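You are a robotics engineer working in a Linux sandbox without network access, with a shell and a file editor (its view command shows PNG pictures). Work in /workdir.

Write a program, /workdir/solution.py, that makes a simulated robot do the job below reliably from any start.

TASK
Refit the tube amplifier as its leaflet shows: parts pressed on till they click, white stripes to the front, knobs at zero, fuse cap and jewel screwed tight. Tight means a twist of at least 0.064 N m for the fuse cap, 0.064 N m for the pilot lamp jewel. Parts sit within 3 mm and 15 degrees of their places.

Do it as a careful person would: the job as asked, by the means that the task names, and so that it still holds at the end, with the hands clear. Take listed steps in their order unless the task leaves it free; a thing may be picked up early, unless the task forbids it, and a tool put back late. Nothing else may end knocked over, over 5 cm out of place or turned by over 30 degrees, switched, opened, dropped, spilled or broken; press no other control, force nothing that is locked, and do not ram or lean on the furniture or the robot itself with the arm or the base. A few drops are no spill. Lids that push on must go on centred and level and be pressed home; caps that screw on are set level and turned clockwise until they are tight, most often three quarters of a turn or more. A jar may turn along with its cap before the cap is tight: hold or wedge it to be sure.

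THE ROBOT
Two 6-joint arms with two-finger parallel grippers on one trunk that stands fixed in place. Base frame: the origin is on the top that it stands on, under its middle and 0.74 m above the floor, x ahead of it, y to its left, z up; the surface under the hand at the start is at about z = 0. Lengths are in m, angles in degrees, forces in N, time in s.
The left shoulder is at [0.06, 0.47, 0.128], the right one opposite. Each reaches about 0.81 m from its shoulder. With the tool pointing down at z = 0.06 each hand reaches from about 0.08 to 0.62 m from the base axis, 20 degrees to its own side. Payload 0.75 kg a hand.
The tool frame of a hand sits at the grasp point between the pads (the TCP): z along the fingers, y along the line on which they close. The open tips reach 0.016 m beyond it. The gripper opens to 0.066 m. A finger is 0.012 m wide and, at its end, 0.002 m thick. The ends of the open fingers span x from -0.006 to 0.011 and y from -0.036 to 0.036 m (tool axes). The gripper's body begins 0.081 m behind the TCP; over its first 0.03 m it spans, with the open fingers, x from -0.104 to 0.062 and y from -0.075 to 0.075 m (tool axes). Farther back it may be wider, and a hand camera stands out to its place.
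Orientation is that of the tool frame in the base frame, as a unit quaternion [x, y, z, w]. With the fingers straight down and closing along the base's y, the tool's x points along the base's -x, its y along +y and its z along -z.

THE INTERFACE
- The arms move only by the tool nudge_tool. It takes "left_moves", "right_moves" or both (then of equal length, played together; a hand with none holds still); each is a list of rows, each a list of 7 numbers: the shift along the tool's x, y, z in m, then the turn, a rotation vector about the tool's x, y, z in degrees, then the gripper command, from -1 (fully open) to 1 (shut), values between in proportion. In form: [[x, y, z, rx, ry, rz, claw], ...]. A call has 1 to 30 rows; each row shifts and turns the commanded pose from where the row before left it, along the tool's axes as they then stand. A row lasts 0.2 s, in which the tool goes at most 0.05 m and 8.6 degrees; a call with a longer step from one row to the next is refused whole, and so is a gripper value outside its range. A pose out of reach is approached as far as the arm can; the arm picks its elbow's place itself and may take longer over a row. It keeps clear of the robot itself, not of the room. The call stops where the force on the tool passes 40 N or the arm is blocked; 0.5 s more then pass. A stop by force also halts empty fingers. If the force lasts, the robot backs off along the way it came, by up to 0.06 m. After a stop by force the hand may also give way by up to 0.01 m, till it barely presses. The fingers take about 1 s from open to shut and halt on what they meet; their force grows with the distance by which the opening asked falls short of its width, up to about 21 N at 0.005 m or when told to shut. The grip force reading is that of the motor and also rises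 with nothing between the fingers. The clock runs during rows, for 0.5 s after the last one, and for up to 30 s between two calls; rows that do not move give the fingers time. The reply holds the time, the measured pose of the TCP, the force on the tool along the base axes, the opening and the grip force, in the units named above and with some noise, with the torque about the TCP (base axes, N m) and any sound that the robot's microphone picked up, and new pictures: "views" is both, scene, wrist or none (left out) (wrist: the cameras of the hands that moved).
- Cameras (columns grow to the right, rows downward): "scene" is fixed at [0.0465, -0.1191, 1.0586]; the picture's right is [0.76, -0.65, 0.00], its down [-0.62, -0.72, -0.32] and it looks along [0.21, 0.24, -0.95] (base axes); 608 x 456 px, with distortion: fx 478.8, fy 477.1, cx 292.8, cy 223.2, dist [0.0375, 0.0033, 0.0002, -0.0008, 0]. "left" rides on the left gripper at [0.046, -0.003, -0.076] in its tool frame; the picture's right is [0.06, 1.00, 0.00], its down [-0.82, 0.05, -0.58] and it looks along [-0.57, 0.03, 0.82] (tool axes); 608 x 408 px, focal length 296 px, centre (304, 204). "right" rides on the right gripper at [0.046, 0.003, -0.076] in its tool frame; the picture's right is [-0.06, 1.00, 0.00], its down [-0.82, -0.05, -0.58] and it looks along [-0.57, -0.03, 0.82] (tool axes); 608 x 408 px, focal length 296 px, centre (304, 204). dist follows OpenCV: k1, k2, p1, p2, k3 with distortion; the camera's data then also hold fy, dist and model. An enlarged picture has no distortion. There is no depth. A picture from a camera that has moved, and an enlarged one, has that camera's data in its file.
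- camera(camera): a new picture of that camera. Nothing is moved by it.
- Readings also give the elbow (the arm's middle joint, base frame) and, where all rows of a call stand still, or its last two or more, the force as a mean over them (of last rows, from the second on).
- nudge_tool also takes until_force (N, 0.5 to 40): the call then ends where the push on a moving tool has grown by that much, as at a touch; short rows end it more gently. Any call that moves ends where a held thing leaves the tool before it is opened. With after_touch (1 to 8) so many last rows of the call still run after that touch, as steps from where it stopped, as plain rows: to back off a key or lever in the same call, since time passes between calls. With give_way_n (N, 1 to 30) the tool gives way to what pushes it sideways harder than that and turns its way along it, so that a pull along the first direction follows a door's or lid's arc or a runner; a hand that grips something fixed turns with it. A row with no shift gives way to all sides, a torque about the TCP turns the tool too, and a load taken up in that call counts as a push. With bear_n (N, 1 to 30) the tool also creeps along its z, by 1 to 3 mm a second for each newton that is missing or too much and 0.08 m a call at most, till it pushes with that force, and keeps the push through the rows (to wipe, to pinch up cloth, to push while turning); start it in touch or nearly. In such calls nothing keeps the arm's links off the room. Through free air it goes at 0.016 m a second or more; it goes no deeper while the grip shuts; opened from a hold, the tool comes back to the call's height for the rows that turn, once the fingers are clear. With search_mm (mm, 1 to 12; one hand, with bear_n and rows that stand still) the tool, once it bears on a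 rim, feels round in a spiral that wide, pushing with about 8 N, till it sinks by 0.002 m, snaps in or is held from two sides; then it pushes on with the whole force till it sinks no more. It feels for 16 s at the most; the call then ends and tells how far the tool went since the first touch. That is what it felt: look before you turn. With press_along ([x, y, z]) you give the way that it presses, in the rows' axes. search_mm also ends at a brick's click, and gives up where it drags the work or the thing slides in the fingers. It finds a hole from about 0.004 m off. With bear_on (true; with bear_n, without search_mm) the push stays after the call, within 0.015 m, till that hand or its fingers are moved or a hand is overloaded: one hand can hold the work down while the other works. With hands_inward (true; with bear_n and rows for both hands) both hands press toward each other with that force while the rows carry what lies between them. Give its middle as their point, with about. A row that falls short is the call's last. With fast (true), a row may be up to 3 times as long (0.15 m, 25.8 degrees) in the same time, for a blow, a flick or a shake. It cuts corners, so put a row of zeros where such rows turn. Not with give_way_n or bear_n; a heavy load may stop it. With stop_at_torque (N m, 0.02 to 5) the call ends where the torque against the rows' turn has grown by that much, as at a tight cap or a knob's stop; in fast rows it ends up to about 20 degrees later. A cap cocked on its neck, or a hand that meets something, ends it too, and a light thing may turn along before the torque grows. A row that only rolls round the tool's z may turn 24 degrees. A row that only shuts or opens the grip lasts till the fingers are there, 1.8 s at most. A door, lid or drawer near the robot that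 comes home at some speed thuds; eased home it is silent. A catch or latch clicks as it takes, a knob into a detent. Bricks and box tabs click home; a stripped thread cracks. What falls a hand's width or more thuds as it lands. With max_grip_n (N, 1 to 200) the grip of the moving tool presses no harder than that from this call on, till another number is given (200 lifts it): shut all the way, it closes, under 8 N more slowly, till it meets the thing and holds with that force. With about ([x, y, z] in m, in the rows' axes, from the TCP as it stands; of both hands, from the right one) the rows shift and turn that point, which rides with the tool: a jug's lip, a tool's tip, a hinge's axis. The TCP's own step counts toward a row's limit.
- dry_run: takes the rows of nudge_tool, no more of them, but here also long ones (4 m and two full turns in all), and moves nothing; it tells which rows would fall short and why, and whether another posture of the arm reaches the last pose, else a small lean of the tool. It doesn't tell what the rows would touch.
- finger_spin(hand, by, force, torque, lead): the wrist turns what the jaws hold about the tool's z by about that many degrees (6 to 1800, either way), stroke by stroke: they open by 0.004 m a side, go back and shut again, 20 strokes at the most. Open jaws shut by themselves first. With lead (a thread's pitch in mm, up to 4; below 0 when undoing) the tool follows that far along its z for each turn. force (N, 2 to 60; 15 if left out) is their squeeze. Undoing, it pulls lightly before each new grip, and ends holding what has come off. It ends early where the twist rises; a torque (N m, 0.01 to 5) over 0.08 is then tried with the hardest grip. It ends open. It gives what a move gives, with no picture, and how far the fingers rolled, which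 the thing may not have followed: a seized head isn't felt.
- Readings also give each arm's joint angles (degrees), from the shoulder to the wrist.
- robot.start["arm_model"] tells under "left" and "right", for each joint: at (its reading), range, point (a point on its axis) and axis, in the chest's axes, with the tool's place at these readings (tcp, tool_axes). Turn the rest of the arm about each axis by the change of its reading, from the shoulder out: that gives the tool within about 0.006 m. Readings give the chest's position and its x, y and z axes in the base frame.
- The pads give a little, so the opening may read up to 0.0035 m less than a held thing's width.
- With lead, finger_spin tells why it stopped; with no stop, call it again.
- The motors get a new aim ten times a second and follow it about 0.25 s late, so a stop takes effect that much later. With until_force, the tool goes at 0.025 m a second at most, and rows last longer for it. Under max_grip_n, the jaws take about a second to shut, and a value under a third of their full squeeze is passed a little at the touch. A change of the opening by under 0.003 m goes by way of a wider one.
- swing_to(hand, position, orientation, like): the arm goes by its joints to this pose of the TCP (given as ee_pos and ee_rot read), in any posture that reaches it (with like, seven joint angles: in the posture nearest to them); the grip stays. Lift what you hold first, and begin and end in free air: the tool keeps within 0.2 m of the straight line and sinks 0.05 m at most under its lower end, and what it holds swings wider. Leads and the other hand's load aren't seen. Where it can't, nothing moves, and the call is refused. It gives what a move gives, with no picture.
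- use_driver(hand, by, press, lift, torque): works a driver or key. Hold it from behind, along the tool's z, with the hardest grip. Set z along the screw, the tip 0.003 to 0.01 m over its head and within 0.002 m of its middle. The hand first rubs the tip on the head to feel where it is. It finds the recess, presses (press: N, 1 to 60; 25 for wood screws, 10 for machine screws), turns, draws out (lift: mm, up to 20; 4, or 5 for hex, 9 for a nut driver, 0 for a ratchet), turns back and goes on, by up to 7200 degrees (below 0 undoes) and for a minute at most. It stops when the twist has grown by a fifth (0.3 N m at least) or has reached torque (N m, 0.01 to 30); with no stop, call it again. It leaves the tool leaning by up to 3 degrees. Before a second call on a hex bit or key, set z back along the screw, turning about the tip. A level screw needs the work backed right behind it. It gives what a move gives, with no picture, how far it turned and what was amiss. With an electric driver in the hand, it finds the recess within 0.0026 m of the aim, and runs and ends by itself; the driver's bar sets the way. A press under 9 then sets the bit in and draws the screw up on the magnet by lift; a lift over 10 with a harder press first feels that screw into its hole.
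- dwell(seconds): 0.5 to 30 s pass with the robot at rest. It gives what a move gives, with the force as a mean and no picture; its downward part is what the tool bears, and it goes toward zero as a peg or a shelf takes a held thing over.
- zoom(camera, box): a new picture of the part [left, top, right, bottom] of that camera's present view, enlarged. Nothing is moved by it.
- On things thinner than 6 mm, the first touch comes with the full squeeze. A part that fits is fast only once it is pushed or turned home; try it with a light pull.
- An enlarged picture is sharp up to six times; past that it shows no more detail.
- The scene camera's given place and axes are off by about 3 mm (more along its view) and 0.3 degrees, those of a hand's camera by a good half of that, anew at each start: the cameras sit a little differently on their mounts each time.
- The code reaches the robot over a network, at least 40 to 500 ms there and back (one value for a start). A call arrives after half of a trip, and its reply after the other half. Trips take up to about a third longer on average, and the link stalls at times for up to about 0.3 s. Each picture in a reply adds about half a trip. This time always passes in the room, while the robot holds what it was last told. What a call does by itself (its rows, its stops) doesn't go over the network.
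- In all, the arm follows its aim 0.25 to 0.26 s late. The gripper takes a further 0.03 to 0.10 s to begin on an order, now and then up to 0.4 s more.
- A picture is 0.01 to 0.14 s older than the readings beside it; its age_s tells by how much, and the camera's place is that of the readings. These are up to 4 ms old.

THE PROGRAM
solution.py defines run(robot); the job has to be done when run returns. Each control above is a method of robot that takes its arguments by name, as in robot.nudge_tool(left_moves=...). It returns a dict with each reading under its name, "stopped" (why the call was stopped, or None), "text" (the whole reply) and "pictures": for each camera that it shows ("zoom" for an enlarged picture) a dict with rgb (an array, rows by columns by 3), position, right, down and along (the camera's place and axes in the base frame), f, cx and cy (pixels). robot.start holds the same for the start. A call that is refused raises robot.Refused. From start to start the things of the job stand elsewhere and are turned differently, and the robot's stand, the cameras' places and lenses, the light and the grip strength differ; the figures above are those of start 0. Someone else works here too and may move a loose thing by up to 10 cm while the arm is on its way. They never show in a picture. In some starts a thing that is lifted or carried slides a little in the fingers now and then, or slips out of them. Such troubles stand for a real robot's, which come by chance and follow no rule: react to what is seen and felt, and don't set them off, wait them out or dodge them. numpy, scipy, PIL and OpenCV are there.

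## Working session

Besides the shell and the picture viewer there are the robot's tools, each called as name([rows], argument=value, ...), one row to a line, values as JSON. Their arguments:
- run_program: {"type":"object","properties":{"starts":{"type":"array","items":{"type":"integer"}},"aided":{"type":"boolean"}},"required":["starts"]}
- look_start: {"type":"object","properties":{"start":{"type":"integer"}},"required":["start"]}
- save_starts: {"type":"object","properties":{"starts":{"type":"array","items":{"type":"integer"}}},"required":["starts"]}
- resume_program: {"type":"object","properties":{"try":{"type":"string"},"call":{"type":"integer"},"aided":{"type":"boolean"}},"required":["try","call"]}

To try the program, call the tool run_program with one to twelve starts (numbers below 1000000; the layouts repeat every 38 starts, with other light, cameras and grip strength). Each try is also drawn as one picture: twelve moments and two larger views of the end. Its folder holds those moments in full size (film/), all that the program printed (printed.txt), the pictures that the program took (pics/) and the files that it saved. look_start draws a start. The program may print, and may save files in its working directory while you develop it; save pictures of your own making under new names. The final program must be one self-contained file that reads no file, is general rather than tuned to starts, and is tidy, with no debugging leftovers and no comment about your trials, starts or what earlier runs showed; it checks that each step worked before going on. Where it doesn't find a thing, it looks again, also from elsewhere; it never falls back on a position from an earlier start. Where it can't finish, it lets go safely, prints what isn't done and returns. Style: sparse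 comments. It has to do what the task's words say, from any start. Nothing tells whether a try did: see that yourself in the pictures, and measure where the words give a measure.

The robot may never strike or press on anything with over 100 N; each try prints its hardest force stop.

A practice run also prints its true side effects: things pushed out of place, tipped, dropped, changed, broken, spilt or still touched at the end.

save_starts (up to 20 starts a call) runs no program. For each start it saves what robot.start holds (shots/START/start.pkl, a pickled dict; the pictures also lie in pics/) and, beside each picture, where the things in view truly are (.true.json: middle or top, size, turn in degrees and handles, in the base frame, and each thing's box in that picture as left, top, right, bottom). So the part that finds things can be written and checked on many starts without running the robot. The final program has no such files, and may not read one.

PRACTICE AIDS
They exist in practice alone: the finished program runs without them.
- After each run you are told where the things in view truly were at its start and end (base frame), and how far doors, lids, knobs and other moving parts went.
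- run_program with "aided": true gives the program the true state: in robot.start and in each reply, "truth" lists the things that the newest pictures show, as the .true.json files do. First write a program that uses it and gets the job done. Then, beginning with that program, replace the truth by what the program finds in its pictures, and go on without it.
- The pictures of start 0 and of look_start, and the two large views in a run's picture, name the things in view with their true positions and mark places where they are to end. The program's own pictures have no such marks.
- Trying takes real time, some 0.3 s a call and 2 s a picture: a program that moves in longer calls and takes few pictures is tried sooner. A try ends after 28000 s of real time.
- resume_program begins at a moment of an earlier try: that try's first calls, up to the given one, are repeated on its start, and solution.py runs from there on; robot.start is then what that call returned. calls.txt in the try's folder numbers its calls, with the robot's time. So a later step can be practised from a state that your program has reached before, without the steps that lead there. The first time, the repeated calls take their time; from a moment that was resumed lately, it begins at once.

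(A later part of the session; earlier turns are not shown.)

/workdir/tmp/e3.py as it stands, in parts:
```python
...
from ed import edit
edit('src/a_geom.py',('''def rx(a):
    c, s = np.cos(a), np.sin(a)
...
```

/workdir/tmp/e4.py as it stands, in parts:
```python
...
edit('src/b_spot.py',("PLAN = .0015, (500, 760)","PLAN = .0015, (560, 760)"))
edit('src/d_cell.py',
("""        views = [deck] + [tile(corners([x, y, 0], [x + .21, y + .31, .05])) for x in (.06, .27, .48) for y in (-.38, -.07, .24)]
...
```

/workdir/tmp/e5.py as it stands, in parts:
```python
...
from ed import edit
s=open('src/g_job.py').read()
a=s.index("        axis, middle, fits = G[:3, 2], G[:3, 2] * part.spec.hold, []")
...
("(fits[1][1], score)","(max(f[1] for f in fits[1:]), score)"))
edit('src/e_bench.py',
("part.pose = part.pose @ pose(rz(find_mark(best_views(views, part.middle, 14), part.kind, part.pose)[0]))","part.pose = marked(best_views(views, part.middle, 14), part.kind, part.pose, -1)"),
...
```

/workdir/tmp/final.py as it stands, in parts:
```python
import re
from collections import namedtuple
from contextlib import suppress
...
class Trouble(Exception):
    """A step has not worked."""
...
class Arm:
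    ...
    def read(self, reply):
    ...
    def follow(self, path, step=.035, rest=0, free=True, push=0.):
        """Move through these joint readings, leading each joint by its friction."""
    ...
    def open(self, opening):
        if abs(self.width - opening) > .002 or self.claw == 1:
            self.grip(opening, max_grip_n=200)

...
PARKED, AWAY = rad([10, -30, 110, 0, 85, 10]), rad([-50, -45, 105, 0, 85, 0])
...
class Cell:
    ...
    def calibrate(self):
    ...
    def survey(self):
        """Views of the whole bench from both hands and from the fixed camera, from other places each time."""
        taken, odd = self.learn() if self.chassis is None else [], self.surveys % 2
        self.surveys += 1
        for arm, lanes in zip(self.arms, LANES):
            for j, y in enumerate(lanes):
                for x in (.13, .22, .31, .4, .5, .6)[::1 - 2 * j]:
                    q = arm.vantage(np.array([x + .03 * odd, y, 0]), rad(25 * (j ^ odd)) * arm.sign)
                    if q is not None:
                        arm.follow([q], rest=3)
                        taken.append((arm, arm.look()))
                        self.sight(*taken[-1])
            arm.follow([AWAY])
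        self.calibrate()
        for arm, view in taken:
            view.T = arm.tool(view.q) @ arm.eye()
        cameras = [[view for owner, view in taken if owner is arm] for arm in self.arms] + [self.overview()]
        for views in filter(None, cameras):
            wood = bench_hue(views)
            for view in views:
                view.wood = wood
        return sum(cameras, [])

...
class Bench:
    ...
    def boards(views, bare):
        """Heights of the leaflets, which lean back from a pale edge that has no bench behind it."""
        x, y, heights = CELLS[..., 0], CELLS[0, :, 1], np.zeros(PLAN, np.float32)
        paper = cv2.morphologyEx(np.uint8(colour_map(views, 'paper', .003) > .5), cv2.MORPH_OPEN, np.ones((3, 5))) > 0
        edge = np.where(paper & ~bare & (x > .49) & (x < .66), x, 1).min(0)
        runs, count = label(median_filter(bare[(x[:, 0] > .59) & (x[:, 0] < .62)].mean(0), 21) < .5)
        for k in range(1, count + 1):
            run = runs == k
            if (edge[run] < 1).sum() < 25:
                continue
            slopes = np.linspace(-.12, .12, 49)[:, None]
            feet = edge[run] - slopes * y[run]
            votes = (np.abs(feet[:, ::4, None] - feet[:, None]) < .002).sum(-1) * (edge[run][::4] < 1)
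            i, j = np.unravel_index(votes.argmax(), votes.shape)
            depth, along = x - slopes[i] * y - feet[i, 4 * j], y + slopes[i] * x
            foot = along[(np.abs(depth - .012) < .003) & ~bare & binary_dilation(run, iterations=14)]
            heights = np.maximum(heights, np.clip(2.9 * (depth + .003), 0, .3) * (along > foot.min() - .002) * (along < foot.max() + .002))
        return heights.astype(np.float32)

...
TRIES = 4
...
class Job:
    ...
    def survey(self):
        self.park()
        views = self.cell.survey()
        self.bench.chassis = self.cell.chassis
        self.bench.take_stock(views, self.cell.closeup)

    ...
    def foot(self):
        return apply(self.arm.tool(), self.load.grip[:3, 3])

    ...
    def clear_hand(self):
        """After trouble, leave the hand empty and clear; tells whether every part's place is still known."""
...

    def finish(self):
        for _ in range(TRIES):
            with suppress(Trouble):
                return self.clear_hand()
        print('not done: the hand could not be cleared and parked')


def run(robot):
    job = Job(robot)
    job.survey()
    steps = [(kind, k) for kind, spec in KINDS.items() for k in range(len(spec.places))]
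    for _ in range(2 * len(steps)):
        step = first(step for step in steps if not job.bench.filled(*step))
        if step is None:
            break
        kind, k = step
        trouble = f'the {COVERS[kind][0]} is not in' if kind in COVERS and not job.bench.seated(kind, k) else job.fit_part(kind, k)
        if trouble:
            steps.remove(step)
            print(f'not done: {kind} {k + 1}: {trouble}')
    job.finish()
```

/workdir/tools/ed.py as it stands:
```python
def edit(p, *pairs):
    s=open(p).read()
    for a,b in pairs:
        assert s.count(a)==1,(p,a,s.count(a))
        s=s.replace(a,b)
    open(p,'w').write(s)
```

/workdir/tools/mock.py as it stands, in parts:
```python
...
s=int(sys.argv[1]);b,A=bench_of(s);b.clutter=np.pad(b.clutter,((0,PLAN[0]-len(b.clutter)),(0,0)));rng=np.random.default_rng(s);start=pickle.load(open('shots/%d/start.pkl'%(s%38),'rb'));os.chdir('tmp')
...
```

```bash
cd /workdir; cat src/b_print.py src/b_shape.py | cut -c1-260
```

```text
# Sections of a finger (mm): height above the TCP, span along x, thickness.
FINGER = np.array([(-16, -3.5, 8.5, 2), (0, -9, 14, 10), (20, -16, 21, 20), (45, -25, 30, 27), (55, -18, 22, 27), (75, -18, 22, 27)])
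BODY = [(-18, 22, 75, 75), (42, 64, 12, 72), (-34, 64, 22, 97), (-110, -34, 26, 97), (-35, 35, 35, 150), (-35, 35, 35, 190)]


def finger(opening, side):
    h = np.r_[-16:44:4., 45, 55, 65, 75]
    x0, x1, thick = (np.interp(h, FINGER[:, 0], column)[:, None] for column in FINGER[:, 1:].T)
    along, across = np.array([0, .25, .5, .75, 1, 0, .25, .5, .75, 1, 0, 1]), np.repeat([0, 1, .5], [5, 5, 2])
    return np.stack(np.broadcast_arrays(x0 + (x1 - x0) * along, side * (500 * opening + thick * across), -h[:, None]), -1).reshape(-1, 3) / 1000


@lru_cache(64)
def hand_points(opening):
    plates = [[(x, y, -h) for x in np.linspace(x0, x1, int((x1 - x0) / 10) + 2) for y in np.linspace(-w, w, int(w / 5) + 2)]
              for x0, x1, w, h in BODY]
    return np.concatenate([finger(opening, -1), finger(opening, 1), np.concatenate(plates) / 1000])


def arm_hulls(sign, q):
    T, elbow, wrist, _ = chain(sign, q)
    joints, cube = [shoulder(sign) * [1, 1, 0], shoulder(sign), elbow, wrist], corners([-.035] * 3, [.035] * 3)
    return [np.r_[a + cube, b + cube] for a, b in zip(joints, joints[1:])] + [apply(T, hand_points(.066))]


# ---------------------------------------------------------------- pictures

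def lookup(image, U):
    flat = np.resize(U.astype(np.float32), (-(-U[..., 0].size // 1024), 1024, 2))
    out = cv2.remap(image, flat, None, cv2.INTER_LINEAR, borderMode=cv2.BORDER_REPLICATE)
    return out.reshape(-1, *image.shape[2:])[:U[..., 0].size].reshape(*U.shape[:-1], *image.shape[2:])


class View:
    """A picture with its camera; T is the camera's pose in the frame being worked in."""

    def __init__(self, pic, T, q=None):
        self.rgb, self.T, self.q = np.ascontiguousarray(pic['rgb'], np.uint8), T, q
        self.K = np.array([[pic['f'], 0, pic['cx'] - .5], [0, pic['f'], pic['cy'] - .5], [0, 0, 1]])
        self.floor = np.float32(.08 * np.percentile(self.grey[::4, ::4], 85) + 1)
        self.blocks, self.wood = [], None
        self.open = np.ones((len(self.rgb) // 4 + 1, self.rgb.shape[1] // 4 + 1), np.uint8)

    def cover(self, points):
        """Leave out what lies behind the hull of these points."""
        hull = cv2.convexHull(np.int32(np.clip(self.project(points), -1e4, 1e4) / 4))
        cv2.fillConvexPoly(self.open, hull, 0)

    @property
    def grey(self):
        return cv2.transform(self.rgb.astype(np.float32), np.full((1, 3), 1 / 3))

    @lru_cache(8)
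    def layer(self, level):
        return cv2.GaussianBlur(cv2.log(self.rgb + self.floor), (0, 0), 2 ** (level / 2))

    @lru_cache(8)
    def crests(self, level, spread):
        """Edges of any contrast, as vectors of twice their angle."""
        sigma, add = 2 ** (level / 2), np.ones((1, 3))
        gx, gy = (cv2.Sobel(self.layer(level), -1, i, 1 - i, scale=sigma / 3.2) for i in (1, 0))
        xx, yy, xy = (cv2.transform(a * b, add) for a, b in ((gx, gx), (gy, gy), (gx, gy)))
        field = np.dstack([xx - yy, 2 * xy]) / (cv2.dilate(xx + yy, np.ones((2 * round(1.5 * sigma) + 1,) * 2)) + .0012)[..., None]
        return cv2.GaussianBlur(field, (0, 0), spread) * np.float32(np.hypot(1, spread / (.7 * sigma)))

    def sample(self, U, blur):
        """Logarithm of the colour at these pixels."""
        return lookup(self.layer(round(2 * np.log2(max(blur, .6)))), U)

    def project(self, X, T=None):
        T = self.T if T is None else T
        c = (np.asarray(X) - T[:3, 3]) @ T[:3, :3]
        return c[..., :2] / np.maximum(c[..., 2:], 1e-3) * self.K[0, 0] + self.K[:2, 2]

    def inside(self, U, margin=1):
        return ((U >= margin) & (U <= np.array(self.rgb.shape[1::-1]) - 1 - margin)).all(-1)

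    def shows(self, U):
        return self.inside(U) & (lookup(self.open, U / 4) > 0)


def reported(pic):
    return pose(Rot.from_matrix(np.array([pic['right'], pic['down'], pic['along']]).T).as_matrix(), pic['position'])


def enlarge(robot, camera, T, points, margin):
    """An enlarged picture of these points from a camera at pose T."""
    lens, c = robot.start['pictures'][camera], apply(inv(T), points)
    U = c[:, :2] / np.maximum(c[:, 2:], 1e-3) * lens['f'] + [lens['cx'], lens['cy']]
    size = np.array(lens['rgb'].shape[1::-1])
    half = size / 2 * np.clip((np.ptp(U, axis=0) * (1 + margin) / size).max(), 1 / 6, .98)
    middle = np.clip((U.min(0) + U.max(0)) / 2, half, size - half)
    reply = robot.zoom(camera=camera, box=[int(v) for v in np.r_[middle - half, middle + half]])
    dev_text(reply)  #dev
    return reply['pictures']['zoom']


def corners(low, high):
    return np.array([[x, y, z] for x in (low[0], high[0]) for y in (low[1], high[1]) for z in (low[2], high[2])])


def vertex(y):
    return .5 * (y[0] - y[2]) / np.minimum(y[0] - 2 * y[1] + y[2], -1e-9)


# ---------------------------------------------------------------- the chassis and its print

DECK = .056
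DIALS, FRONT_ROW = [-125, -84, -43, -2, 39], 66
WORDS = [('POWER', -112.3, -28.3, 7.73), ('POWER', -52.3, -28.3, 7.73), ('RECTIFIER', 7.8, -28.35, 6.63),
         ('PREAMP', -112.2, 31.55, 7.3), ('PREAMP', -57.15, 31.55, 7.3), ('PREAMP', -2.1, 31.5, 7.3),
         ('FILTER', 57.7, 39.5, 7.58), ('FILTER', 115.6, 39.5, 7.58), ('GAIN', -125.1, 88.55, 7.2),
         ('BASS', -84.2, 88.55, 7.2), ('MIDDLE', -43.25, 88.55, 7.44), ('TREBLE', -2.3, 88.55, 7.44),
         ('VOLUME', 38.75, 88.4, 7.11), ('PILOT', 82.65, 88.4, 7.2), ('FUSE 2', 121.15, 88.45, 6.96)]
ARROWS = [(-112, -35.1), (-52, -35.1), (8, -35.1), (57.9, 32.75), (115.8, 32.75)]
ADVANCE = dict(zip('ABCDEFGILMNOPRSTUVW 012', [.722, .722, .722, .722, .667, .611, .778, .278, .611, .833, .722, .778,
                                               .667, .722, .667, .611, .722, .667, .944, .278, .556, .556, .556]))


def on_deck(u, v, h=0):
    """Chassis frame (m) from millimetres to the right, to the front and up from the deck's middle."""
    return np.array([-v, -u, h]) / 1000


def lettering(text, em):
    out = np.zeros((round(.7 * em), round(sum(ADVANCE[c] for c in text) * em)), np.float32)
    x = 0
    for c in text:
        if c != ' ':
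            glyph = cv2.putText(np.zeros((200, 200), np.uint8), c, (30, 160), cv2.FONT_HERSHEY_SIMPLEX, 5, 255, 25)
            a, b, w, h = cv2.boundingRect(glyph)
            i = round(x + em * (.01 if c in 'ATVW' else .04 if c in 'COGS012' else .067))
            j = round(x + em * (ADVANCE[c] - (.067 if c in 'IMNU' else .01 if c in 'ATVW' else .035)))
            out[:, i:j] = cv2.resize(glyph[b:b + h, a:a + w], (j - i, len(out)), interpolation=cv2.INTER_AREA) / 255
        x += ADVANCE[c] * em
    return out


class Print:
    """The white print on the deck, used to tell where a camera is."""
    U, V = 180, 125

    def __init__(self):
        s = 12
        sheet = np.zeros((2 * self.V * s, 2 * self.U * s), np.float32)

        def fill(points):
            cv2.fillConvexPoly(sheet, np.int32(np.round(((np.array(points) + [self.U, self.V]) * s - .5) * 16)), 1., shift=4)

        def write(text, u, v, em):
            w = lettering(text, em * s)
            x, y = round((u + self.U) * s - w.shape[1] / 2), round((v + self.V) * s - w.shape[0] / 2)
            sheet[y:y + w.shape[0], x:x + w.shape[1]] = w
            return w.shape[1] / s

        self.large, self.small = [], []
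        for text, u, v, em in WORDS:
            w = write(text, u, v, em)
            self.large.append((u, v, w / 2 + 1, 4))
            self.small += [(u + k * w / 4, v, w / 4 + .5, 3.8) for k in (-1, 1)]
        for u, v in ARROWS:
            fill([(u, v - 2.9), (u + 3.3, v + 2.7), (u - 3.3, v + 2.7)])
            self.small.append((u, v + .8, 5, 3))
        for u in DIALS:
            write('0', u - 14, 79.9, 6.9)
            write('10', u + 13.2, 79.9, 5.7)
            for k in range(-5, 6):
                d = np.array([np.sin(rad(27 * k)), -np.cos(rad(27 * k))])
                n, c, r = d[::-1] * [.45, -.45], np.array([u, FRONT_ROW + .05]), 14.5 if k % 5 else 15.6
                fill([c + 12.2 * d + n, c + r * d + n, c + r * d - n, c + 12.2 * d - n])
            self.large += [(u, 53, 13, 4.5), (u, 79.3, 17, 4.8)]
            self.small += [(u, 53.2, 8, 3.8), (u - 12.7, 64, 3.3, 8.5), (u + 12.7, 64, 3.3, 8.5),
                           (u - 12.4, 78.7, 4.8, 5), (u + 12.4, 78.7, 5, 5)]
        self.sheets = {k: cv2.GaussianBlur(cv2.resize(sheet, None, fx=k / s, fy=k / s, interpolation=cv2.INTER_AREA),
                                           (0, 0), max(.7, .45 * k)) for k in (1, 2, 4)}

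    @staticmethod
    def flatten(view, T, s, U, V):
        A = np.array([[0, -1 / s, V - .5 / s], [-1 / s, 0, U - .5 / s], [0, 0, 1000]]) / 1000
        H = view.K @ inv(T)[:3][:, [0, 1, 3]] @ A
        return cv2.warpPerspective(view.grey, H, (2 * U * s, 2 * V * s), flags=cv2.WARP_INVERSE_MAP | cv2.INTER_CUBIC), H

    def match(self, view, T, s, patches, reach, least):
        flat, H = self.flatten(view, T, s, self.U, self.V)
        r, X, U = int(np.ceil(reach * s)), [], []
        for u, v, a, b in patches:
            x0, x1, y0, y1 = [round(t * s) for t in (u - a + self.U, u + a + self.U, v - b + self.V, v + b + self.V)]
            h = H @ np.array([[x0, x1, x0, x1], [y0, y0, y1, y1], [1, 1, 1, 1]])
            if h[2].min() <= 0 or not view.inside((h[:2] / h[2]).T).all():
                continue
            m = cv2.matchTemplate(flat[y0 - r:y1 + r, x0 - r:x1 + r], self.sheets[s][y0:y1, x0:x1], cv2.TM_CCOEFF_NORMED)
            _, score, _, (j, k) = cv2.minMaxLoc(m)
            if score > least and 0 < j < 2 * r and 0 < k < 2 * r:
                c = np.array([x0 + x1 - 1, y0 + y1 - 1]) / 2
                h = H @ np.r_[c + [j - r + vertex(m[k, j - 1:j + 2]), k - r + vertex(m[k - 1:k + 2, j])], 1]
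                U.append(h[:2] / h[2])
                X.append(on_deck((c[0] + .5) / s - self.U, (c[1] + .5) / s - self.V))
        return np.array(X), np.array(U)

    def locate(self, view, guess, rough=False, doubt=None):
        """The camera's pose in the chassis frame with its covariance, or None."""
        stages = [(1, self.large, 16, .6, 1.5), (2, self.large, 6, .6, .7)] if rough else [(2, self.large, 5, .7, .5)]
        sigma = np.repeat(doubt or ([.05, .01] if rough else [.006, .002]), 3)
        T = guess
        for s, patches, reach, least, noise in stages + [(2, self.small, 2.5, .7, .3), (4, self.small, 1, .75, .12)]:
            X, U = self.match(view, T, s, patches, reach, least)
            if len(X) < (3 if patches is self.large else 5):
                if rough or patches is self.small:
                    return None
                continue
            noise *= (view.K[0, 0] / 296) ** .8
            for scale in (32, 16, 8, 4, 2, 2, 2):
                r, J = jacobian(lambda x: (view.project(X, shifted(T, x)) - U).ravel() / noise, np.zeros(6))
                miss = norm(r.reshape(-1, 2), axis=1)
                w = np.repeat((1 + (miss / scale) ** 2) ** -2, 2)
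                A = J.T @ (J * w[:, None])
                T = shifted(T, -np.linalg.solve(A + np.diag(sigma ** -2), J.T @ (w * r) + gap(T, guess) / sigma ** 2))
        good = (miss < 3).sum()
        if good < max(10 if rough else 5, .65 * len(miss)):
            return None
        return T, inv(A + np.diag(sigma ** -2) / 100), good

    def search(self, view):
        """Rough pose of the chassis in the view's frame."""
        def band(im):
            im = cv2.GaussianBlur(im, (0, 0), 2)
            return cv2.resize(im - cv2.GaussianBlur(im, (0, 0), 6), None, fx=.5, fy=.5, interpolation=cv2.INTER_AREA)

        marks, found, light = band(self.sheets[1][25:-25, 25:-25]), [], view.grey.mean()
        for yaw in range(-42, 43, 3):
            C = pose(rz(rad(yaw)), [.36, .03, DECK])
            flat = self.flatten(view, inv(C) @ view.T, 1, 340, 270)[0]
            ground = cv2.morphologyEx(flat, cv2.MORPH_OPEN, np.ones((5, 5)))
            thin = np.clip((flat - ground) / (np.abs(ground) + .12 * light), 0, .6)
            _, score, _, (j, k) = cv2.minMaxLoc(cv2.matchTemplate(band(thin), marks, cv2.TM_CCORR))
            found.append((score, C @ pose(p=on_deck(2 * j + 155 - 340, 2 * k + 100 - 270))))
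        return [C for _, C in sorted(found, key=lambda t: -t[0])[:4]]


# ---------------------------------------------------------------- shapes of the parts

# Colours as logarithms of the ratio to the bench's red, green and blue.
TINTS = dict(bench=(0, 0, 0), glass=(-.1, -.06, .04), steel=(-.12, -.1, -.04), lid=(-.05, .2, .55), hole=(-1.5, -1.3, -1.),
             dot=(-.7, -.45, -.05), black=(-1.5, -1.4, -1.2), sheen=(-1.1, -.85, -.45), cream=(.25, .42, .55),
             shade=(-.15, -.05, 0), skirt=(-.15, -.05, 0), red=(0, -1.6, -1.1), brass=(-.1, -.3, -1.), gold=(0, -.05, -.6),
             brown=(-.75, -1.3, -1.5), mica=(-.2, 0, .25), chrome=(-.8, -.6, -.3), plate=(-1., -.85, -.55),
             label=(.05, .15, .25), neck=(-.55, -.8, -.75), dusk=(-.9, -.8, -.6), rack=(-.35, -.55, -.55), rim=(-.5, -.9, -.95), stem=(-1.1, -.95, -.7))


class Shape:
    """A solid of revolution, from profiles that run upward: radius and height (mm), tint of the face that ends there."""

    def __init__(self, *profiles, lines=()):
        faces = [(a[0], a[1], b[0], b[1] + .01 * (a[1] == b[1]), b[2]) for p in profiles for a, b in zip(p, p[1:])]
        self.profiles, self.lines = profiles, lines
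        self.faces = np.array([f[:4] for f in faces], float)
        self.names = np.array([f[4] for f in faces] + ['bench'])
        self.tints = np.array([TINTS[n] for n in self.names], np.float32)
        self.rings = np.array([a[:2] for p in profiles for a in p if a[0] > .5 and p[-1][2] != 'plate'], float)
        self.height, self.radius = self.rings[:, 1].max() / 1000, self.rings[:, 0].max() / 1000
        self.cache, self.plain = {}, Shape(*profiles) if lines else self

    def cast(self, eye, rays):
        """The face that each ray shows (-1 for none) and the distance to the first opaque one."""
        r0, h0, r1, h1 = self.faces.T
        k, d = (r1 - r0) / (h1 - h0), rays[:, :, None]
        r = r0 + k * (eye[2] - h0)
        a = d[:, 0] ** 2 + d[:, 1] ** 2 - (k * d[:, 2]) ** 2
        b = eye[0] * d[:, 0] + eye[1] * d[:, 1] - r * k * d[:, 2]
        square = b * b - a * (eye[0] ** 2 + eye[1] ** 2 - r * r)
        t = (np.array([-1, 1])[:, None, None] * np.sqrt(np.abs(square)) - b) / a
        s = (eye[2] + t * d[:, 2] - h0) / (h1 - h0)
        t = np.where((square > 0) & (s >= 0) & (s <= 1), t, np.inf).min(0)
        ranked = t + 1e4 * (self.names[:-1] == 'glass')
        return np.where(np.isfinite(t.min(1)), ranked.argmin(1), -1), ranked.min(1)

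    def edges(self, eye, spacing):
        """Points on the edges seen from an eye at [x, 0, z]: places, normals, faces on either side."""
        key = (round(eye[0] * 500), round(eye[2] * 500), round(spacing * 1e4))
        if key not in self.cache:
            eye, spacing = np.array([2. * key[0] + .01, 0, 2 * key[1]]), key[2] / 10
            X, D = [], []
            for r, h in self.rings:
                n = max(8, int(6.3 * r / spacing))
                a = (np.arange(n) + .5) * 2 * np.pi / n
                X.append(np.c_[r * np.cos(a), r * np.sin(a), h + 0 * a])
                D.append(np.c_[-np.sin(a), np.cos(a), 0 * a])
            for (r0, h0, r1, h1), name in zip(self.faces, self.names):
                c = (r0 + (r1 - r0) / (h1 - h0) * (eye[2] - h0)) / eye[0]
                if abs(c) < 1 and name != 'plate':
                    n = max(1, int(np.hypot(r1 - r0, h1 - h0) * np.hypot(eye[0], 30) / norm(eye) / spacing))
                    for s in np.sqrt(1 - c * c) * np.array([-1, 1]):
                        a, b = np.array([r0 * c, r0 * s, h0]), np.array([r1 * c, r1 * s, h1])
                        X.append(a + (b - a) * ((np.arange(n) + .5) / n)[:, None])
                        D.append(np.tile(b - a, (n, 1)))
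            X, D = np.concatenate(X), np.concatenate(D)
            N = unit(np.cross(X - eye, D))
            (a, near), (b, far) = (self.cast(eye, unit(X + e * N - eye)) for e in (-.03, .03))
            depth = norm(X - eye, axis=1)
            seen = (np.minimum(near, far) > depth - 2) & (self.names[a] != self.names[b])
            self.cache[key] = X[seen] / 1000, N[seen], a[seen], b[seen]
        return self.cache[key]


FLUTES = [(r * np.cos(rad(7.5 * k)), r * np.sin(rad(7.5 * k))) for k, r in enumerate([9.65, 9.65, 10.5, 10.5] * 12)][1:]
POINTER = [(10.6, -.95), (.5, -.95), (.5, .95), (10.6, .95), (10.6, -.95)]
PEG = [(0, 0), (4, 0, 'black'), (4, 14, 'black')]
SHAPES = dict(
    power=Shape(PEG + [(16.15, 14, 'brown'), (16.15, 33.3, 'brown'), (14.7, 33.3, 'rim'), (0, 33.3, 'neck')],
                [(7, 42), (7, 79.5, 'plate')], [(0, 80.5), (12.05, 80.5, 'mica')],
                [(11.5, 89.4), (8.3, 95.5, 'chrome'), (0, 98, 'chrome')],
                [(14.7, 33.3), (14.7, 91.5, 'glass'), (12.2, 96.7, 'glass'), (6, 100, 'glass'), (0, 101, 'glass')]),
    rectifier=Shape(PEG + [(16.15, 14, 'black'), (16.15, 33, 'black'), (14.5, 33, 'sheen'), (0, 33, 'dusk')],
                    [(6, 42), (6, 70, 'plate')], [(0, 71), (12.05, 71, 'mica')],
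                    [(11.5, 80), (8.4, 86, 'chrome'), (0, 88.5, 'chrome')],
                    [(14.5, 33), (19, 54, 'glass'), (14.3, 73, 'glass'), (13, 85, 'glass'), (7, 91, 'glass'), (0, 92, 'glass')]),
    capacitor=Shape(PEG + [(16, 14, 'black'), (16, 22, 'black'), (17.4, 22, 'steel'), (17.4, 74.5, 'steel'),
                           (15.9, 76, 'steel'), (6, 76, 'lid'), (0, 76, 'dot')]),
    preamp=Shape([(0, 16), (9.65, 16, 'mica')], [(6.5, 18), (6.5, 34.4, 'plate')], [(0, 35.4), (9.65, 35.4, 'mica')],
                 [(9.45, 42.2), (7, 47.7, 'chrome'), (0, 50.5, 'chrome')],
                 [(9.7, 7), (10.9, 9, 'glass'), (10.9, 45.5, 'glass'), (7, 51, 'glass'), (1.3, 53, 'glass'), (1.1, 57, 'glass')]),
    shield=Shape([(14.05, 0), (14.05, 63.3, 'steel'), (4.95, 63.3, 'lid'), (0, 63.3, 'hole')]),
    bulb=Shape([(4, 0), (4.55, .8, 'brass'), (4.55, 10, 'brass'), (1.25, 10, 'gold'), (.6, 18.3, 'stem'), (0, 18.3, 'stem')],
               [(6.2, 10), (6.2, 23, 'glass'), (4, 26.6, 'glass'), (0, 28, 'glass')]),
    fuse=Shape([(3.2, 0), (3.2, 6, 'steel'), (0, 6, 'dot')], [(3.2, 26), (3.2, 31.5, 'steel'), (2.65, 32, 'steel'), (0, 32, 'lid')],
               [(2.85, 6), (2.85, 26, 'glass')]),
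    jewel=Shape([(11.6, 0), (11.6, 4, 'steel'), (11.9, 15.8, 'steel'), (10.4, 15.8, 'mica'), (10.4, 22.4, 'red'),
                 (7.6, 27.6, 'red'), (3.8, 29.6, 'red'), (0, 30, 'red')]),
    cap=Shape([(11.2, 0), (11.2, 8.8, 'black'), (11.75, 8.8, 'black'), (11.75, 27.5, 'black'), (0, 27.5, 'sheen')]),
    knob=Shape([(11.5, 0), (11.5, 3, 'shade'), (10.3, 4.4, 'skirt'), (10.25, 19.1, 'shade'), (0, 19.1, 'cream')], lines=(FLUTES, POINTER)))
RACKED = dict(fuse=Shape([(0, 16), (3.7, 16, 'hole')], *SHAPES['fuse'].profiles[1:]),
              preamp=Shape([(0, 7), (7, 7, 'dusk')], *SHAPES['preamp'].profiles))
```

```bash
cd /workdir; cat src/b_sight.py src/b_spot.py | cut -c1-260
```

```text
def facing(P, view):
    eye = apply(inv(P), view.T[:3, 3])
    return P @ pose(rz(np.arctan2(eye[1], eye[0]))), np.array([norm(eye[:2]), 0, eye[2]])


class Outline:
    """The edges that a part at a pose should show in a close view."""
    WIDTHS = .0012, .0008, .0004, .0003, .0003

    def __init__(self, view, shape, P, width, lowest):
        F, eye = facing(P, view)
        X, N, a, b = shape.edges(eye, min(1.5 * width, shape.radius / 3.5))
        clear = np.isin(shape.names, ('bench', 'glass'))
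        self.step = shape.tints[b] - shape.tints[a]
        weight = np.where(clear[a] & clear[b], .2, np.clip(norm(self.step, axis=1), .4, 1)) * (X[:, 2] >= lowest)
        self.X, N, self.weight = self.details(shape, P, eye, X[:, 2], apply(F, X), N @ F[:3, :3].T, weight)
        self.view, self.U = view, view.project(self.X)
        self.normal = unit(view.project(self.X + 1e-4 * N) - self.U)
        self.scale = view.K[0, 0] / norm(self.X.mean(0) - view.T[:3, 3])
        self.width = max(width * self.scale, 1.)
        self.weight *= view.shows(self.U)

    def details(self, shape, P, eye, heights, X, N, weight):
        weight = np.where(weight > 0, np.maximum(weight, .6), 0)
        if not shape.lines or eye[2] < 2 * shape.height:
            return X, N, weight
        ends = np.array([(a, b) for line in shape.lines for a, b in zip(line, line[1:])]) / 1000
        ends = apply(P, np.dstack([ends, np.full(ends.shape[:2], shape.height)]))
        ends = np.repeat(ends, 1 + (norm(ends[:, 1] - ends[:, 0], axis=1) / .0015).astype(int), 0)
        along = ends[:, 1] - ends[:, 0]
        on_top, low = ends[:, 0] + along * (.2 + np.arange(len(ends)) * .37 % .6)[:, None], heights < .0035
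        normals = unit(np.cross(on_top - apply(P, eye[2] * UP), along))
        return np.r_[X[low], on_top], np.r_[N[low], normals], np.r_[weight[low], np.ones(len(ends))]

    def motion(self, P, axes):
        """Pixels that each point moves for each of these twists about the pose."""
        arm = self.X - P[:3, 3]
        return np.stack([(self.view.project(self.X + 1e-4 * (np.cross(a[:3], arm) + a[3:])) - self.U) / 1e-4 for a in axes], -1)

    def score(self, shifts):
        field = self.view.crests(round(2 * np.log2(max(.00015 * self.scale, .9))), round(self.width) / 2)
        seen, (x, y) = lookup(field, self.U + shifts), self.normal.T
        return np.minimum(seen[..., 0] * (x * x - y * y) + seen[..., 1] * (2 * x * y), 1) @ self.weight


class Silhouette(Outline):
    """The steps in colour that a part on the bench should show in a distant view."""
    WIDTHS = .0024, .0012, .0006, .0006

    def details(self, shape, P, eye, heights, X, N, weight):
        return X, N, weight * self.step.any(1)

    def score(self, shifts):
        U, n = self.U + shifts, self.normal * self.width
        seen = self.view.sample(U + n, .6 * self.width) - self.view.sample(U - n, .6 * self.width)
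        size, blind = np.sqrt((seen * seen).sum(-1)), norm(self.step, axis=1) < .3
        return (np.where(blind, size, (seen * unit(self.step + 1e-6)).sum(-1)) / (size + .18) - .35 * blind) @ self.weight


SLIDE = np.c_[np.zeros((3, 3)), np.eye(3)]


def fit(views, shape, P, axes, lowest=0., Edges=Outline):
    """Move a pose along these twists (each as long as its doubt) until the part's edges meet the pictures'."""
    axes, x, rng = np.array(axes, float), np.zeros(len(axes)), np.random.default_rng(0)
    widths = [w for w in Edges.WIDTHS if w <= max(shape.radius / 3.5, .0008)]
    for level, width in enumerate(widths):
        Q, last = shifted(P, x @ axes), level == len(widths) - 1
        outlines = [Edges(v, shape, Q, width, lowest) for v in views]
        total = sum(o.weight.sum() for o in outlines)
        if total < 3:
            return P, 0.
        moves = [o.motion(Q, axes) for o in outlines]
        J = np.concatenate([np.einsum('nik,ni->nk', m, o.normal) * np.sqrt(o.weight / total)[:, None] / o.width
                            for m, o in zip(moves, outlines)])
        values, basis = np.linalg.eigh(J.T @ J)
        step = np.minimum((.2 if last else .5) / np.sqrt(np.abs(values) + 1e-9), .6)
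        count = int(min(np.prod(3.5 / step if level == 0 else step * 0 + 6), 4000 if level == 0 else 1200))
        draws = rng.normal(size=(count, len(x))) * (.85 if level == 0 else 1.4 * step) * (np.arange(count) > 0)[:, None] @ basis.T
        score = np.concatenate([sum(o.score((d @ m.reshape(-1, len(x)).T).reshape(len(d), -1, 2)) for m, o in zip(moves, outlines))
                                for d in np.array_split(draws, count // 500 + 1)]) / total
        rank = score - .012 * ((draws + x) ** 2).sum(1)
        near = np.exp((rank - rank.max()) / .008)
        x = x + (near @ draws / near.sum() if level > 1 else draws[rank.argmax()])
    return shifted(P, x @ axes), float(score[rank.argmax()])


# Radius and height (mm) of the ends of a part's stripe, its width, and whether it is lighter or darker (0: either).
MARKS = dict(power=((16.2, 17), (16.2, 31), 3, 1), rectifier=((16.2, 17), (16.2, 31), 3, 1),
             capacitor=((7.5, 76), (14.5, 76), 3.2, 0), knob=((3.5, 19.1), (9, 19.1), 1.6, -1))


def marked(views, kind, near, least):
    """This pose of a part, turned to its stripe or pointer if that shows clearly enough."""
    low, high, width, polarity = MARKS[kind]
    angles, total = rad(np.arange(360)), np.zeros(360)
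    out, (r, h) = np.c_[np.cos(angles), np.sin(angles), 0 * angles], np.linspace(low, high, 12).T / 1000
    X, across = r[:, None, None] * out + h[:, None, None] * UP, np.cross(UP, out) * width / 1000
    for view in views:
        P = fit([view], SHAPES[kind], near, SLIDE * [[.002], [.002], [.001]], .014)[0] if low[0] == high[0] else near
        eye = apply(inv(P), view.T[:3, 3])
        size = width / 1000 * view.K[0, 0] / norm(eye - X.mean((0, 1)))
        strips = lambda blur, *offsets: np.array([view.sample(view.project(apply(P, X + k * across)), blur * size) for k in offsets])
        if polarity:
            left, middle, right = strips(.25, -1.1, 0, 1.1).mean(-1) * polarity
            ridge = np.percentile(np.clip(middle - np.maximum(left, right), 0, None), 35, axis=0)
        else:
            steps = norm(np.diff(strips(.05, -1.1, -.72, -.28, .28, .72, 1.1).reshape(6, 3, 4, 360, 3).mean(2), axis=0), axis=-1)
            ridge = .6 * np.log1p(steps[[1, 3]] / (.02 + steps[[0, 4]] + steps[2])).mean((0, 1))
        if low[0] == high[0]:
            ridge *= np.clip((unit(eye[:2] - r[0] * out[:, :2]) * out[:, :2]).sum(1) * 5 - .5, 0, 1)
        total += ridge * (view.shows(view.project(apply(P, X))).mean(0) > .65)
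    best = total.argmax()
    off = wrap(angles - angles[best])
    weight = (np.abs(off) < rad(14)) * np.maximum(total - (total[best] + np.median(total)) / 2, 1e-9)
    clear = total[best] - total[np.abs(off) > rad(25)].max() > least
    return near @ pose(rz(angles[best] + weight @ off / weight.sum())) if clear else near


# ---------------------------------------------------------------- searching the bench

CELL, PLAN = .0015, (560, 760)
TO_BENCH = np.array([[0, -CELL, .75], [-CELL, 0, .64], [0, 0, 1]])
CELLS = np.stack(np.meshgrid(.75 - CELL * np.arange(PLAN[0]), .64 - CELL * np.arange(PLAN[1]), indexing='ij'), -1).astype(np.float32)
# Seen from above: height (mm) of a part's rings, their radii and how the colour inside differs from that outside.
RINGS = dict(knob=(19, [(10.3, (.25, .42, .55))]), cap=(27, [(11.7, (-1.1, -.85, -.45))]),
             shield=(63.3, [(14, (-.5, 0, .7)), (5, (-1, -1, -1))]), capacitor=(77, [(17, (-.5, 0, .7)), (6, (-1, -1, -1))]))
# Height (mm), radius and colour of the parts that show as a patch.
PATCHES = dict(bulb=(7, 4.5, 'brass'), jewel=(22, 8, 'red'), cap=(20, 9, 'black'))
# Ranges of brightness, warmth and greenness against the bench's.
HUES = np.array([[1 / 3, 1 / 3, 1 / 3], [1, 0, -1], [-.6, 1, -.4]])
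COLOURS = dict(bench=[(-.9, .5), (-.13, .17), (-.03, .03)], rack=[(-1., .1), (-.15, .25), (-.12, -.033)],
               brass=[(-1.5, .6), (-.1, 2), (.035, .3)], red=[(-2, .5), (.1, 3), (-2, -.2)],
               black=[(-4, -.6), (-.8, 0), (-.1, .1)], paper=[(-.45, 1), (-.7, -.2), (-.07, .05)])


def cell_of(points):
    return (np.array([.64, .75]) - np.asarray(points)[..., 1::-1]) / CELL


def paint(plan, points, value):
    """Fill the hull of these points."""
    return cv2.fillConvexPoly(plan, cv2.convexHull(np.int32(np.round(cell_of(points) * 8))), value, shift=3)


def from_above(view, image, height, scale=1, nearest=False):
    """The picture as it falls on a level plane."""
    H = view.K @ inv(view.T)[:3] @ np.array([[1, 0, 0], [0, 1, 0], [0, 0, height], [0, 0, 1]]) @ TO_BENCH
    return cv2.warpPerspective(image, np.diag([1 / scale, 1 / scale, 1]) @ H, PLAN[::-1],
                               flags=cv2.WARP_INVERSE_MAP | (cv2.INTER_NEAREST if nearest else cv2.INTER_LINEAR))


def sharpness(view, height):
    """How well a view shows each cell of a level plane, from 0 to 1."""
    eye = view.T[:3, 3].astype(np.float32)
    square = ((CELLS - eye[:2]) ** 2).sum(-1) + (eye[2] - height) ** 2
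    pixel = square / (eye[2] - height) / view.K[0, 0]
    ahead = (CELLS - eye[:2]) @ view.T[:2, 2] + (height - eye[2]) * view.T[2, 2] > 0
    shown = cv2.erode(from_above(view, view.open, height, 4, True), np.ones((9, 9)))
    for block in view.blocks:
        if block[:, 2].max() > height:
            rays = np.c_[block[:, :2], np.maximum(block[:, 2], height)] - eye
            paint(shown, eye + rays * (height - eye[2]) / rays[:, 2:], 0)
    return (shown * ahead / (1 + (pixel / .0014) ** 2)).astype(np.float32)


def ring_kernel(radius):
    n = int(radius / CELL) + 3
    y, x = np.mgrid[-n:n + 1, -n:n + 1].astype(np.float32)
    r = np.hypot(x, y) + 1e-6
    w = np.exp(-.5 * ((r - radius / CELL) / .7) ** 2)
    return -x / r * w / w.sum(), -y / r * w / w.sum()


def ring_map(views, height, rings):
    total, weights = np.zeros(PLAN, np.float32), np.full(PLAN, .4, np.float32)
    for view in views:
        weight, response = sharpness(view, height / 1000), 0
        for radius, colour in rings:
            flat = from_above(view, cv2.transform(view.layer(0), unit(np.array([colour], float))), height / 1000)
            gx, gy = cv2.Sobel(flat, -1, 1, 0), cv2.Sobel(flat, -1, 0, 1)
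            size = cv2.magnitude(gx, gy) + .3
            kx, ky = ring_kernel(radius / 1000)
            response = response + (cv2.filter2D(gx / size, -1, kx) + cv2.filter2D(gy / size, -1, ky)) / len(rings)
        total += weight * cv2.dilate(np.maximum(response, 0), np.ones((3, 3))) ** 2
        weights += weight
    return np.sqrt(cv2.GaussianBlur(total / weights, (0, 0), .8).clip(0))


def peaks(score, count, apart=.015):
    score, found = score.copy(), []
    for _ in range(count):
        _, best, _, (j, i) = cv2.minMaxLoc(score)
        found.append((best, CELLS[i, j].astype(float)))
        cv2.circle(score, (j, i), int(apart / CELL), -1, -1)
    return found


def bench_hue(views):
    hues = np.concatenate([cv2.transform(v.layer(0)[::8, ::8], HUES).reshape(-1, 3) for v in views])
    return np.median(hues[(hues[:, 1] > .28) & (hues[:, 1] < .7) & (np.abs(hues[:, 2] - .015) < .04)], axis=0)


def coloured(view, name):
    low, high = np.array(COLOURS[name]).T + view.wood
    return cv2.inRange(cv2.transform(view.layer(0), HUES), low, high)


def mosaic(views, feature, height):
    """The mean over the views of a feature of their pixels, in each cell of a level plane."""
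    total, weights = np.zeros(PLAN, np.float32), np.full(PLAN, .1, np.float32)
    for view in views:
        weight = sharpness(view, height)
        total += weight * from_above(view, feature(view), height)
        weights += weight
    return total / weights


def colour_map(views, name, height):
    return mosaic(views, lambda view: coloured(view, name), height) / 255


def greyness(view):
    return np.clip((view.wood[1] - .06 - cv2.transform(view.layer(0), HUES[1:2])) / .2, 0, 1).astype(np.float32)


def standing_out(image, points):
    """How much brighter a map is within the hull of these points, set about each cell, than round it."""
    n, middle = 60, PLAN[0] // 2
    inside = paint(np.zeros(PLAN, np.float32), points[:, :2] + CELLS[middle, middle], 1)[middle - n:middle + n + 1, middle - n:middle + n + 1]
    rim = np.float32(mean_within(inside, .011) > .001) - (mean_within(inside, .002) > .001)
    return cv2.filter2D(image, -1, inside / inside.sum() - 1.3 * rim / rim.sum())


def bare_bench(views, heights):
    """For each height, the cells through which some view shows the bench."""
    bare = np.zeros((len(heights), *PLAN), bool)
    for view in views:
        wood = cv2.morphologyEx(coloured(view, 'bench'), cv2.MORPH_CLOSE, np.ones((2, 2)))
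        wood = cv2.erode(cv2.morphologyEx(wood, cv2.MORPH_OPEN, np.ones((9, 9))), np.ones((3, 3)))
        for k, height in enumerate(heights):
            bare[k] |= (from_above(view, wood, height) > 200) & (sharpness(view, height) > .1)
    return bare


def mean_within(image, outer, inner=0):
    n = int(outer / CELL) + 1
    r = np.hypot(*np.mgrid[-n:n + 1, -n:n + 1]) * CELL
    kernel = ((r <= outer) & (r >= inner)).astype(np.float32)
    return cv2.filter2D(image.astype(np.float32), -1, kernel / kernel.sum())


def patch_map(views, height, radius, colour):
    share, radius = colour_map(views, colour, height / 1000), radius / 1000
    return mean_within(share, radius) - 2 * mean_within(share, 2 * radius + .012, 2 * radius + .004)


RACK = np.array([.108, .08, .02])
RACK_HOLES = dict(power=[(.081, .0533, .006), (.027, -.0533, .006)], rectifier=[(.081, -.0533, .006)],
                  preamp=[(.027, 0, .013), (-.027, .0533, .013), (-.027, -.0533, .013)], fuse=[(-.081, -.0533, .004)])


def find_rack(views):
    share, best = colour_map(views, 'rack', RACK[2]), (-1, None)
    offsets = np.stack(np.mgrid[-100:101, -100:101], -1) * -CELL
    for step, count in ((4, 12), (.5, 5)):
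        middle = 0 if best[1] is None else np.arctan2(best[1][1, 0], best[1][0, 0])
        for yaw in middle + rad(step) * np.arange(-count, count + 1):
            outside = (np.abs(offsets @ rz(yaw)[:2, :2]) - RACK[:2]).max(-1)
            kernel = np.clip(-outside / CELL, -1, 1) * (np.abs(outside) < .014)
            _, score, _, (j, i) = cv2.minMaxLoc(cv2.filter2D(share, -1, (kernel / kernel.clip(0).sum()).astype(np.float32)))
            if score > best[0]:
                best = score, pose(rz(yaw), [*CELLS[i, j], 0])
    return best[1]


def best_views(views, point, count):
    def clear(view):
        way = view.T[:3, 3] - point
        for block in view.blocks:
            X = point + way * np.linspace(.01, .5, 40)[:, None]
            hull = cv2.convexHull(np.float32(block[:, :2]))
            if any(cv2.pointPolygonTest(hull, x[:2], False) > 0 for x in X[X[:, 2] < block[:, 2].max()]):
                return False
        return view.shows(view.project(point + .012 * np.r_[np.eye(3), -np.eye(3)])).all()

    return sorted(filter(clear, views), key=lambda v: norm(v.T[:3, 3] - point) ** 2 / v.T[2, 3] / v.K[0, 0])[:count]
```

```bash
cd /workdir; python - <<'E'
import sys; sys.path.insert(0,'tools')
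from ed import edit
edit('src/a_geom.py', ("import re\nfrom collections", '''"""Refit the tube amplifier: calibrate the arms on the chassis's print, find the parts, fit them in the leaflet's order."""
import re
from collections'''))
edit('src/d_cell.py', ("""            arm.follow([AWAY])
        self.calibrate()
""", """            arm.follow([AWAY])
        if self.chassis is None:
            raise Trouble('the chassis is not seen')
        self.calibrate()
"""))
edit('src/e_bench.py', ("""            heights = np.maximum(heights, np.clip(2.9 * (depth + .003), 0, .3) * (along > foot.min() - .002) * (along < foot.max() + .002))
""", """            span = (along > foot.min(initial=1) - .002) & (along < foot.max(initial=-1) + .002)
            heights = np.maximum(heights, np.clip(2.9 * (depth + .003), 0, .3) * span)
"""))
edit('src/g_job.py', ("""    def finish(self):
        for _ in range(TRIES):
            with suppress(Trouble):
                return self.clear_hand()
        print('not done: the hand could not be cleared and parked')


def run(robot):
    job = Job(robot)
    job.survey()
""", """
def persist(action):
    \"\"\"Try an action a few times; gives the last trouble if it never works.\"\"\"
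    for _ in range(TRIES):
        try:
            action()
            return None
        except Trouble as trouble:
            last = trouble
    return last


def run(robot):
    job = Job(robot)
    trouble = persist(job.survey)
    if trouble:
        print(f'not done: no part is fitted: {trouble}')
        return
"""), ("""    job.finish()""", """    trouble = persist(job.clear_hand)
    if trouble:
        print(f'not done: the hand is not cleared and parked: {trouble}')"""))
E
tail -48 src/g_job.py; sh tools/mk.sh; timeout 500 python tools/mock.py 114 | tail -3; timeout 500 python tools/mock.py 114 x | tail -3; python tools/final.py; grep -n "#" solution.py | cut -c1-170; cat tools/mock.py | head -50
```

```text
                    mount(move.goal, k)
                    dev_check(self, move.part)  #dev
                    continue
                self.set_down(move.goal)
                if lying and not move.part.lying and kind in ('power', 'rectifier'):
                    self.survey()
            except Trouble as trouble:
                log('TROUBLE', trouble)  #dev
                dev_trouble(self)  #dev
                troubles.append(trouble)
                self.upset = True
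                if len(troubles) > TRIES + 2:
                    break
        return troubles[-1] if troubles else Trouble('it does not stay as it should')


def persist(action):
    """Try an action a few times; gives the last trouble if it never works."""
    for _ in range(TRIES):
        try:
            action()
            return None
        except Trouble as trouble:
            last = trouble
    return last


def run(robot):
    job = Job(robot)
    trouble = persist(job.survey)
    if trouble:
        print(f'not done: no part is fitted: {trouble}')
        return
    steps = [(kind, k) for kind, spec in KINDS.items() for k in range(len(spec.places))]
    steps = [step for step in steps if dev_wanted(job, *step)]  #dev
    for _ in range(2 * len(steps)):
        step = first(step for step in steps if not job.bench.filled(*step))
        if step is None:
            break
        kind, k = step
        trouble = f'the {COVERS[kind][0]} is not in' if kind in COVERS and not job.bench.seated(kind, k) else job.fit_part(kind, k)
        if trouble:
            steps.remove(step)
            print(f'not done: {kind} {k + 1}: {trouble}')
    dev_end(job)  #dev
    trouble = persist(job.clear_hand)
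    if trouble:
        print(f'not done: the hand is not cleared and parked: {trouble}')
sim 1238 calls 547 pics 77 cpu 46
opening changes at ['rectifier'] 575.0
opening changes at ['rectifier'] 576.6
sim 1583 calls 689 pics 95 cpu 79
details never reads {'P', 'heights', 'shape', 'eye'}
2081 lines; longest 152 | dev words: ['log']
93:# ---------------------------------------------------------------- arm geometry
138:# Sections of a finger (mm): height above the TCP, span along x, thickness.
163:# ---------------------------------------------------------------- pictures
242:# ---------------------------------------------------------------- the chassis and its print
376:# ---------------------------------------------------------------- shapes of the parts
378:# Colours as logarithms of the ratio to the bench's red, green and blue.
558:# Radius and height (mm) of the ends of a part's stripe, its width, and whether it is lighter or darker (0: either).
590:# ---------------------------------------------------------------- searching the bench
595:# Seen from above: height (mm) of a part's rings, their radii and how the colour inside differs from that outside.
598:# Height (mm), radius and colour of the parts that show as a patch.
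600:# Ranges of brightness, warmth and greenness against the bench's.
760:# ---------------------------------------------------------------- the arms
762:# Unknowns of an arm: joint offsets, turn and shift of its camera, sag of the joints under weight.
1016:# Yaw and pitch of the hand, distance and slant of its camera, and the point of the deck that it looks at.
1149:# ---------------------------------------------------------------- what stands where
1153:# Height of the hold and its depth beyond the TCP, width there, heights of the socket's rim and of the seated foot.
1170:# Height of what shows best of a part that is mostly clear glass.
1429:# ---------------------------------------------------------------- choosing how to hold a part
1433:# The cost of standing a part on the bench on the way, and of fitting it with the hand leaning by 10 degrees.
1459:    if q is None or q[0] > rad(84) and arm.sign * T[1, 3] > -.05:  # the arm would cross the trunk
1580:# ---------------------------------------------------------------- the job
1582:# Parts that go over another one: that part, and the height at which they meet their own socket.
import sys,types; sys.path.insert(0,'/workdir/tools'); sys.path.insert(0,'/workdir/tmp')
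import os,pickle,numpy as np,amp
from t2 import *
s=int(sys.argv[1]);b,A=bench_of(s);b.clutter=np.pad(b.clutter,((0,PLAN[0]-len(b.clutter)),(0,0)));rng=np.random.default_rng(s);start=pickle.load(open('shots/%d/start.pkl'%(s%38),'rb'));os.chdir('tmp')
if len(sys.argv)>2:
    c=b.loose('capacitor')[0];c.pose=postures('capacitor',apply(b.chassis,on_deck(0,135,-56)))[1].pose
    c=b.loose('preamp')[0];c.pose=postures('preamp',apply(b.rack,[-.06,0,.02]))[5].pose;c.hole=None
    c=b.loose('shield')[0];c.pose=postures('shield',c.pose[:3,3])[7].pose
    c=b.loose('knob')[0];c.pose=postures('knob',c.pose[:3,3])[3].pose
    c=b.loose('cap')[0];c.pose=postures('cap',c.pose[:3,3])[11].pose
    c=b.loose('fuse')[0];c.pose=postures('fuse',np.array([.15,.2,0]))[11].pose;c.hole=None
    c=b.loose('power')[0];c.pose=postures('power',np.array([.17,.28,0]))[2].pose;c.hole=None
class R:
    Refused=KeyboardInterrupt
    def __init__(r): r.start=start;r.t=0;r.calls=0;r.S={a.side:[a.aim.copy(),a.q.copy(),.066] for a in A};r.turn=0;r.pics=0
    def nudge_tool(r,left_moves=None,right_moves=None,**o):
        side='left' if left_moves else 'right';rows=left_moves or right_moves;S=r.S[side];a=job.cell.arms[side=='right'];r.calls+=1;r.t+=.8+.2*len(rows);stop=None;text=''
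        assert len(rows)<=30
        for w in rows:
            assert norm(w[:3])<=.05 and (norm(w[3:6])<=8.6 or norm(w[3:5])<1e-6 and abs(w[5])<=24),w
            S[0]=S[0]@pose(turn(rad(w[3:6])),w[:3]);c=a.nearest(S[0],S[1]-a.droop(S[1]));c=c+a.droop(c+a.droop(c));S[1]=np.clip(S[1],c-a.slack(c),c+a.slack(c))
            if 'stop_at_torque' in o:
                r.turn+=w[5]
                if r.turn>1000:
                    stop='the torque grew';S[0]=chain(a.sign,S[1])[0]
                    if o['stop_at_torque']>.09: r.turn=0
                    break
        want=(1-rows[-1][6])*.033
        if abs(want-S[2])>.003 and not(want==0 and job.load): r.t+=.8
        if abs(want-S[2])>.002 and job.bench.parts:
            X=apply(a.tool(S[1]),hand_points(round(min(want,S[2]) if want else S[2],3)));near=[p.kind for p in job.bench.parts if p.distance(X)<.001 and p is not CUR[0]]
            if near: print('opening changes at',near,r.t)
        S[2]=want or CUR[0].spec.width-.0015
        z=apply(a.tool(S[1]),job.load.grip[:3,3])[2]-DECK-job.load.spec.seat if job.load else apply(a.tool(S[1]),[0,0,.016])[2]-DECK-.0653
        p=job.load if job.load else CUR[0]
        if z<.0005 and p.kind not in SILENT and (job.load is None)==(p.kind=='shield') and (job.socket is not None or p.place is not None) and not hasattr(p,'snapped'): text='heard: snap';p.snapped=1
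        T,e=chain(a.sign,S[1])[:2]
        return {'t':r.t,'text':text,'stopped':stop,side+'_width':S[2],side+'_wrist_force':[0,0,0],side+'_torque':[0,0,0],side+'_joint angles':np.insert(deg(S[1]),2,0),side+'_ee_rot':Rot.from_matrix(T[:3,:3]).as_quat(),side+'_ee_pos':T[:3,3],side+'_elbow':e}
r=R();CUR=[None];J=amp.Job
def init(self,robot,old=J.__init__):
    global job;old(self,robot);job=self
J.__init__=init
def sv(self):
    self.park();self.bench=b;self.cell.chassis=b.chassis
    for x,y in zip(self.cell.arms,A): x.errors=y.errors;x.follow([AWAY])
def cu(self,part,P): CUR[0]=part;r.pics+=1;return types.SimpleNamespace(open=np.ones(2))
J.survey=sv;J.closeup=cu;amp.Cell.offset=lambda *a:None;amp.keep=lambda *a,**k:0;amp.dev_trouble=lambda j:0
amp.fit=lambda v,sh,P,ax,*a,**k:(shifted(P,rng.normal(size=len(ax))*.15@np.array(ax)),.7);amp.marked=lambda v,k,P,l:P
amp.run(r);print('sim %.0f calls %d pics %d cpu %.0f'%(r.t,r.calls,r.pics,time.process_time()))
```

```bash
cd /workdir; python - <<'E'
import sys; sys.path.insert(0,'tools')
from ed import edit
edit('src/g_job.py', ("""            print(f'not done: {kind} {k + 1}: {trouble}')
""", """            print(f'not done: {kind} {k + 1}: {trouble}')
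    else:
        print('not done: parts keep coming loose')
"""))
E
sh tools/mk.sh; timeout 500 python tools/mock.py 114 | tail -3; python tools/final.py; python -c "
import ast;ast.parse(open('solution.py').read());import importlib.util as u;s=u.spec_from_file_location('s','solution.py');m=u.module_from_spec(s);s.loader.exec_module(m);print(m.run)"; python -m pyflakes solution.py 2>&1 | head; grep -n "open(" solution.py | grep -v "arm.open\|def open" ; cp solution.py final_036.py; rm -rf src_036; cp -r src src_036
```

```text
sim 1238 calls 547 pics 77 cpu 48
details never reads {'P', 'eye', 'shape', 'heights'}
2083 lines; longest 152 | dev words: ['log', 'keep']
<function run at 0x7f1961420e00>
python3.13: No module named pyflakes
```

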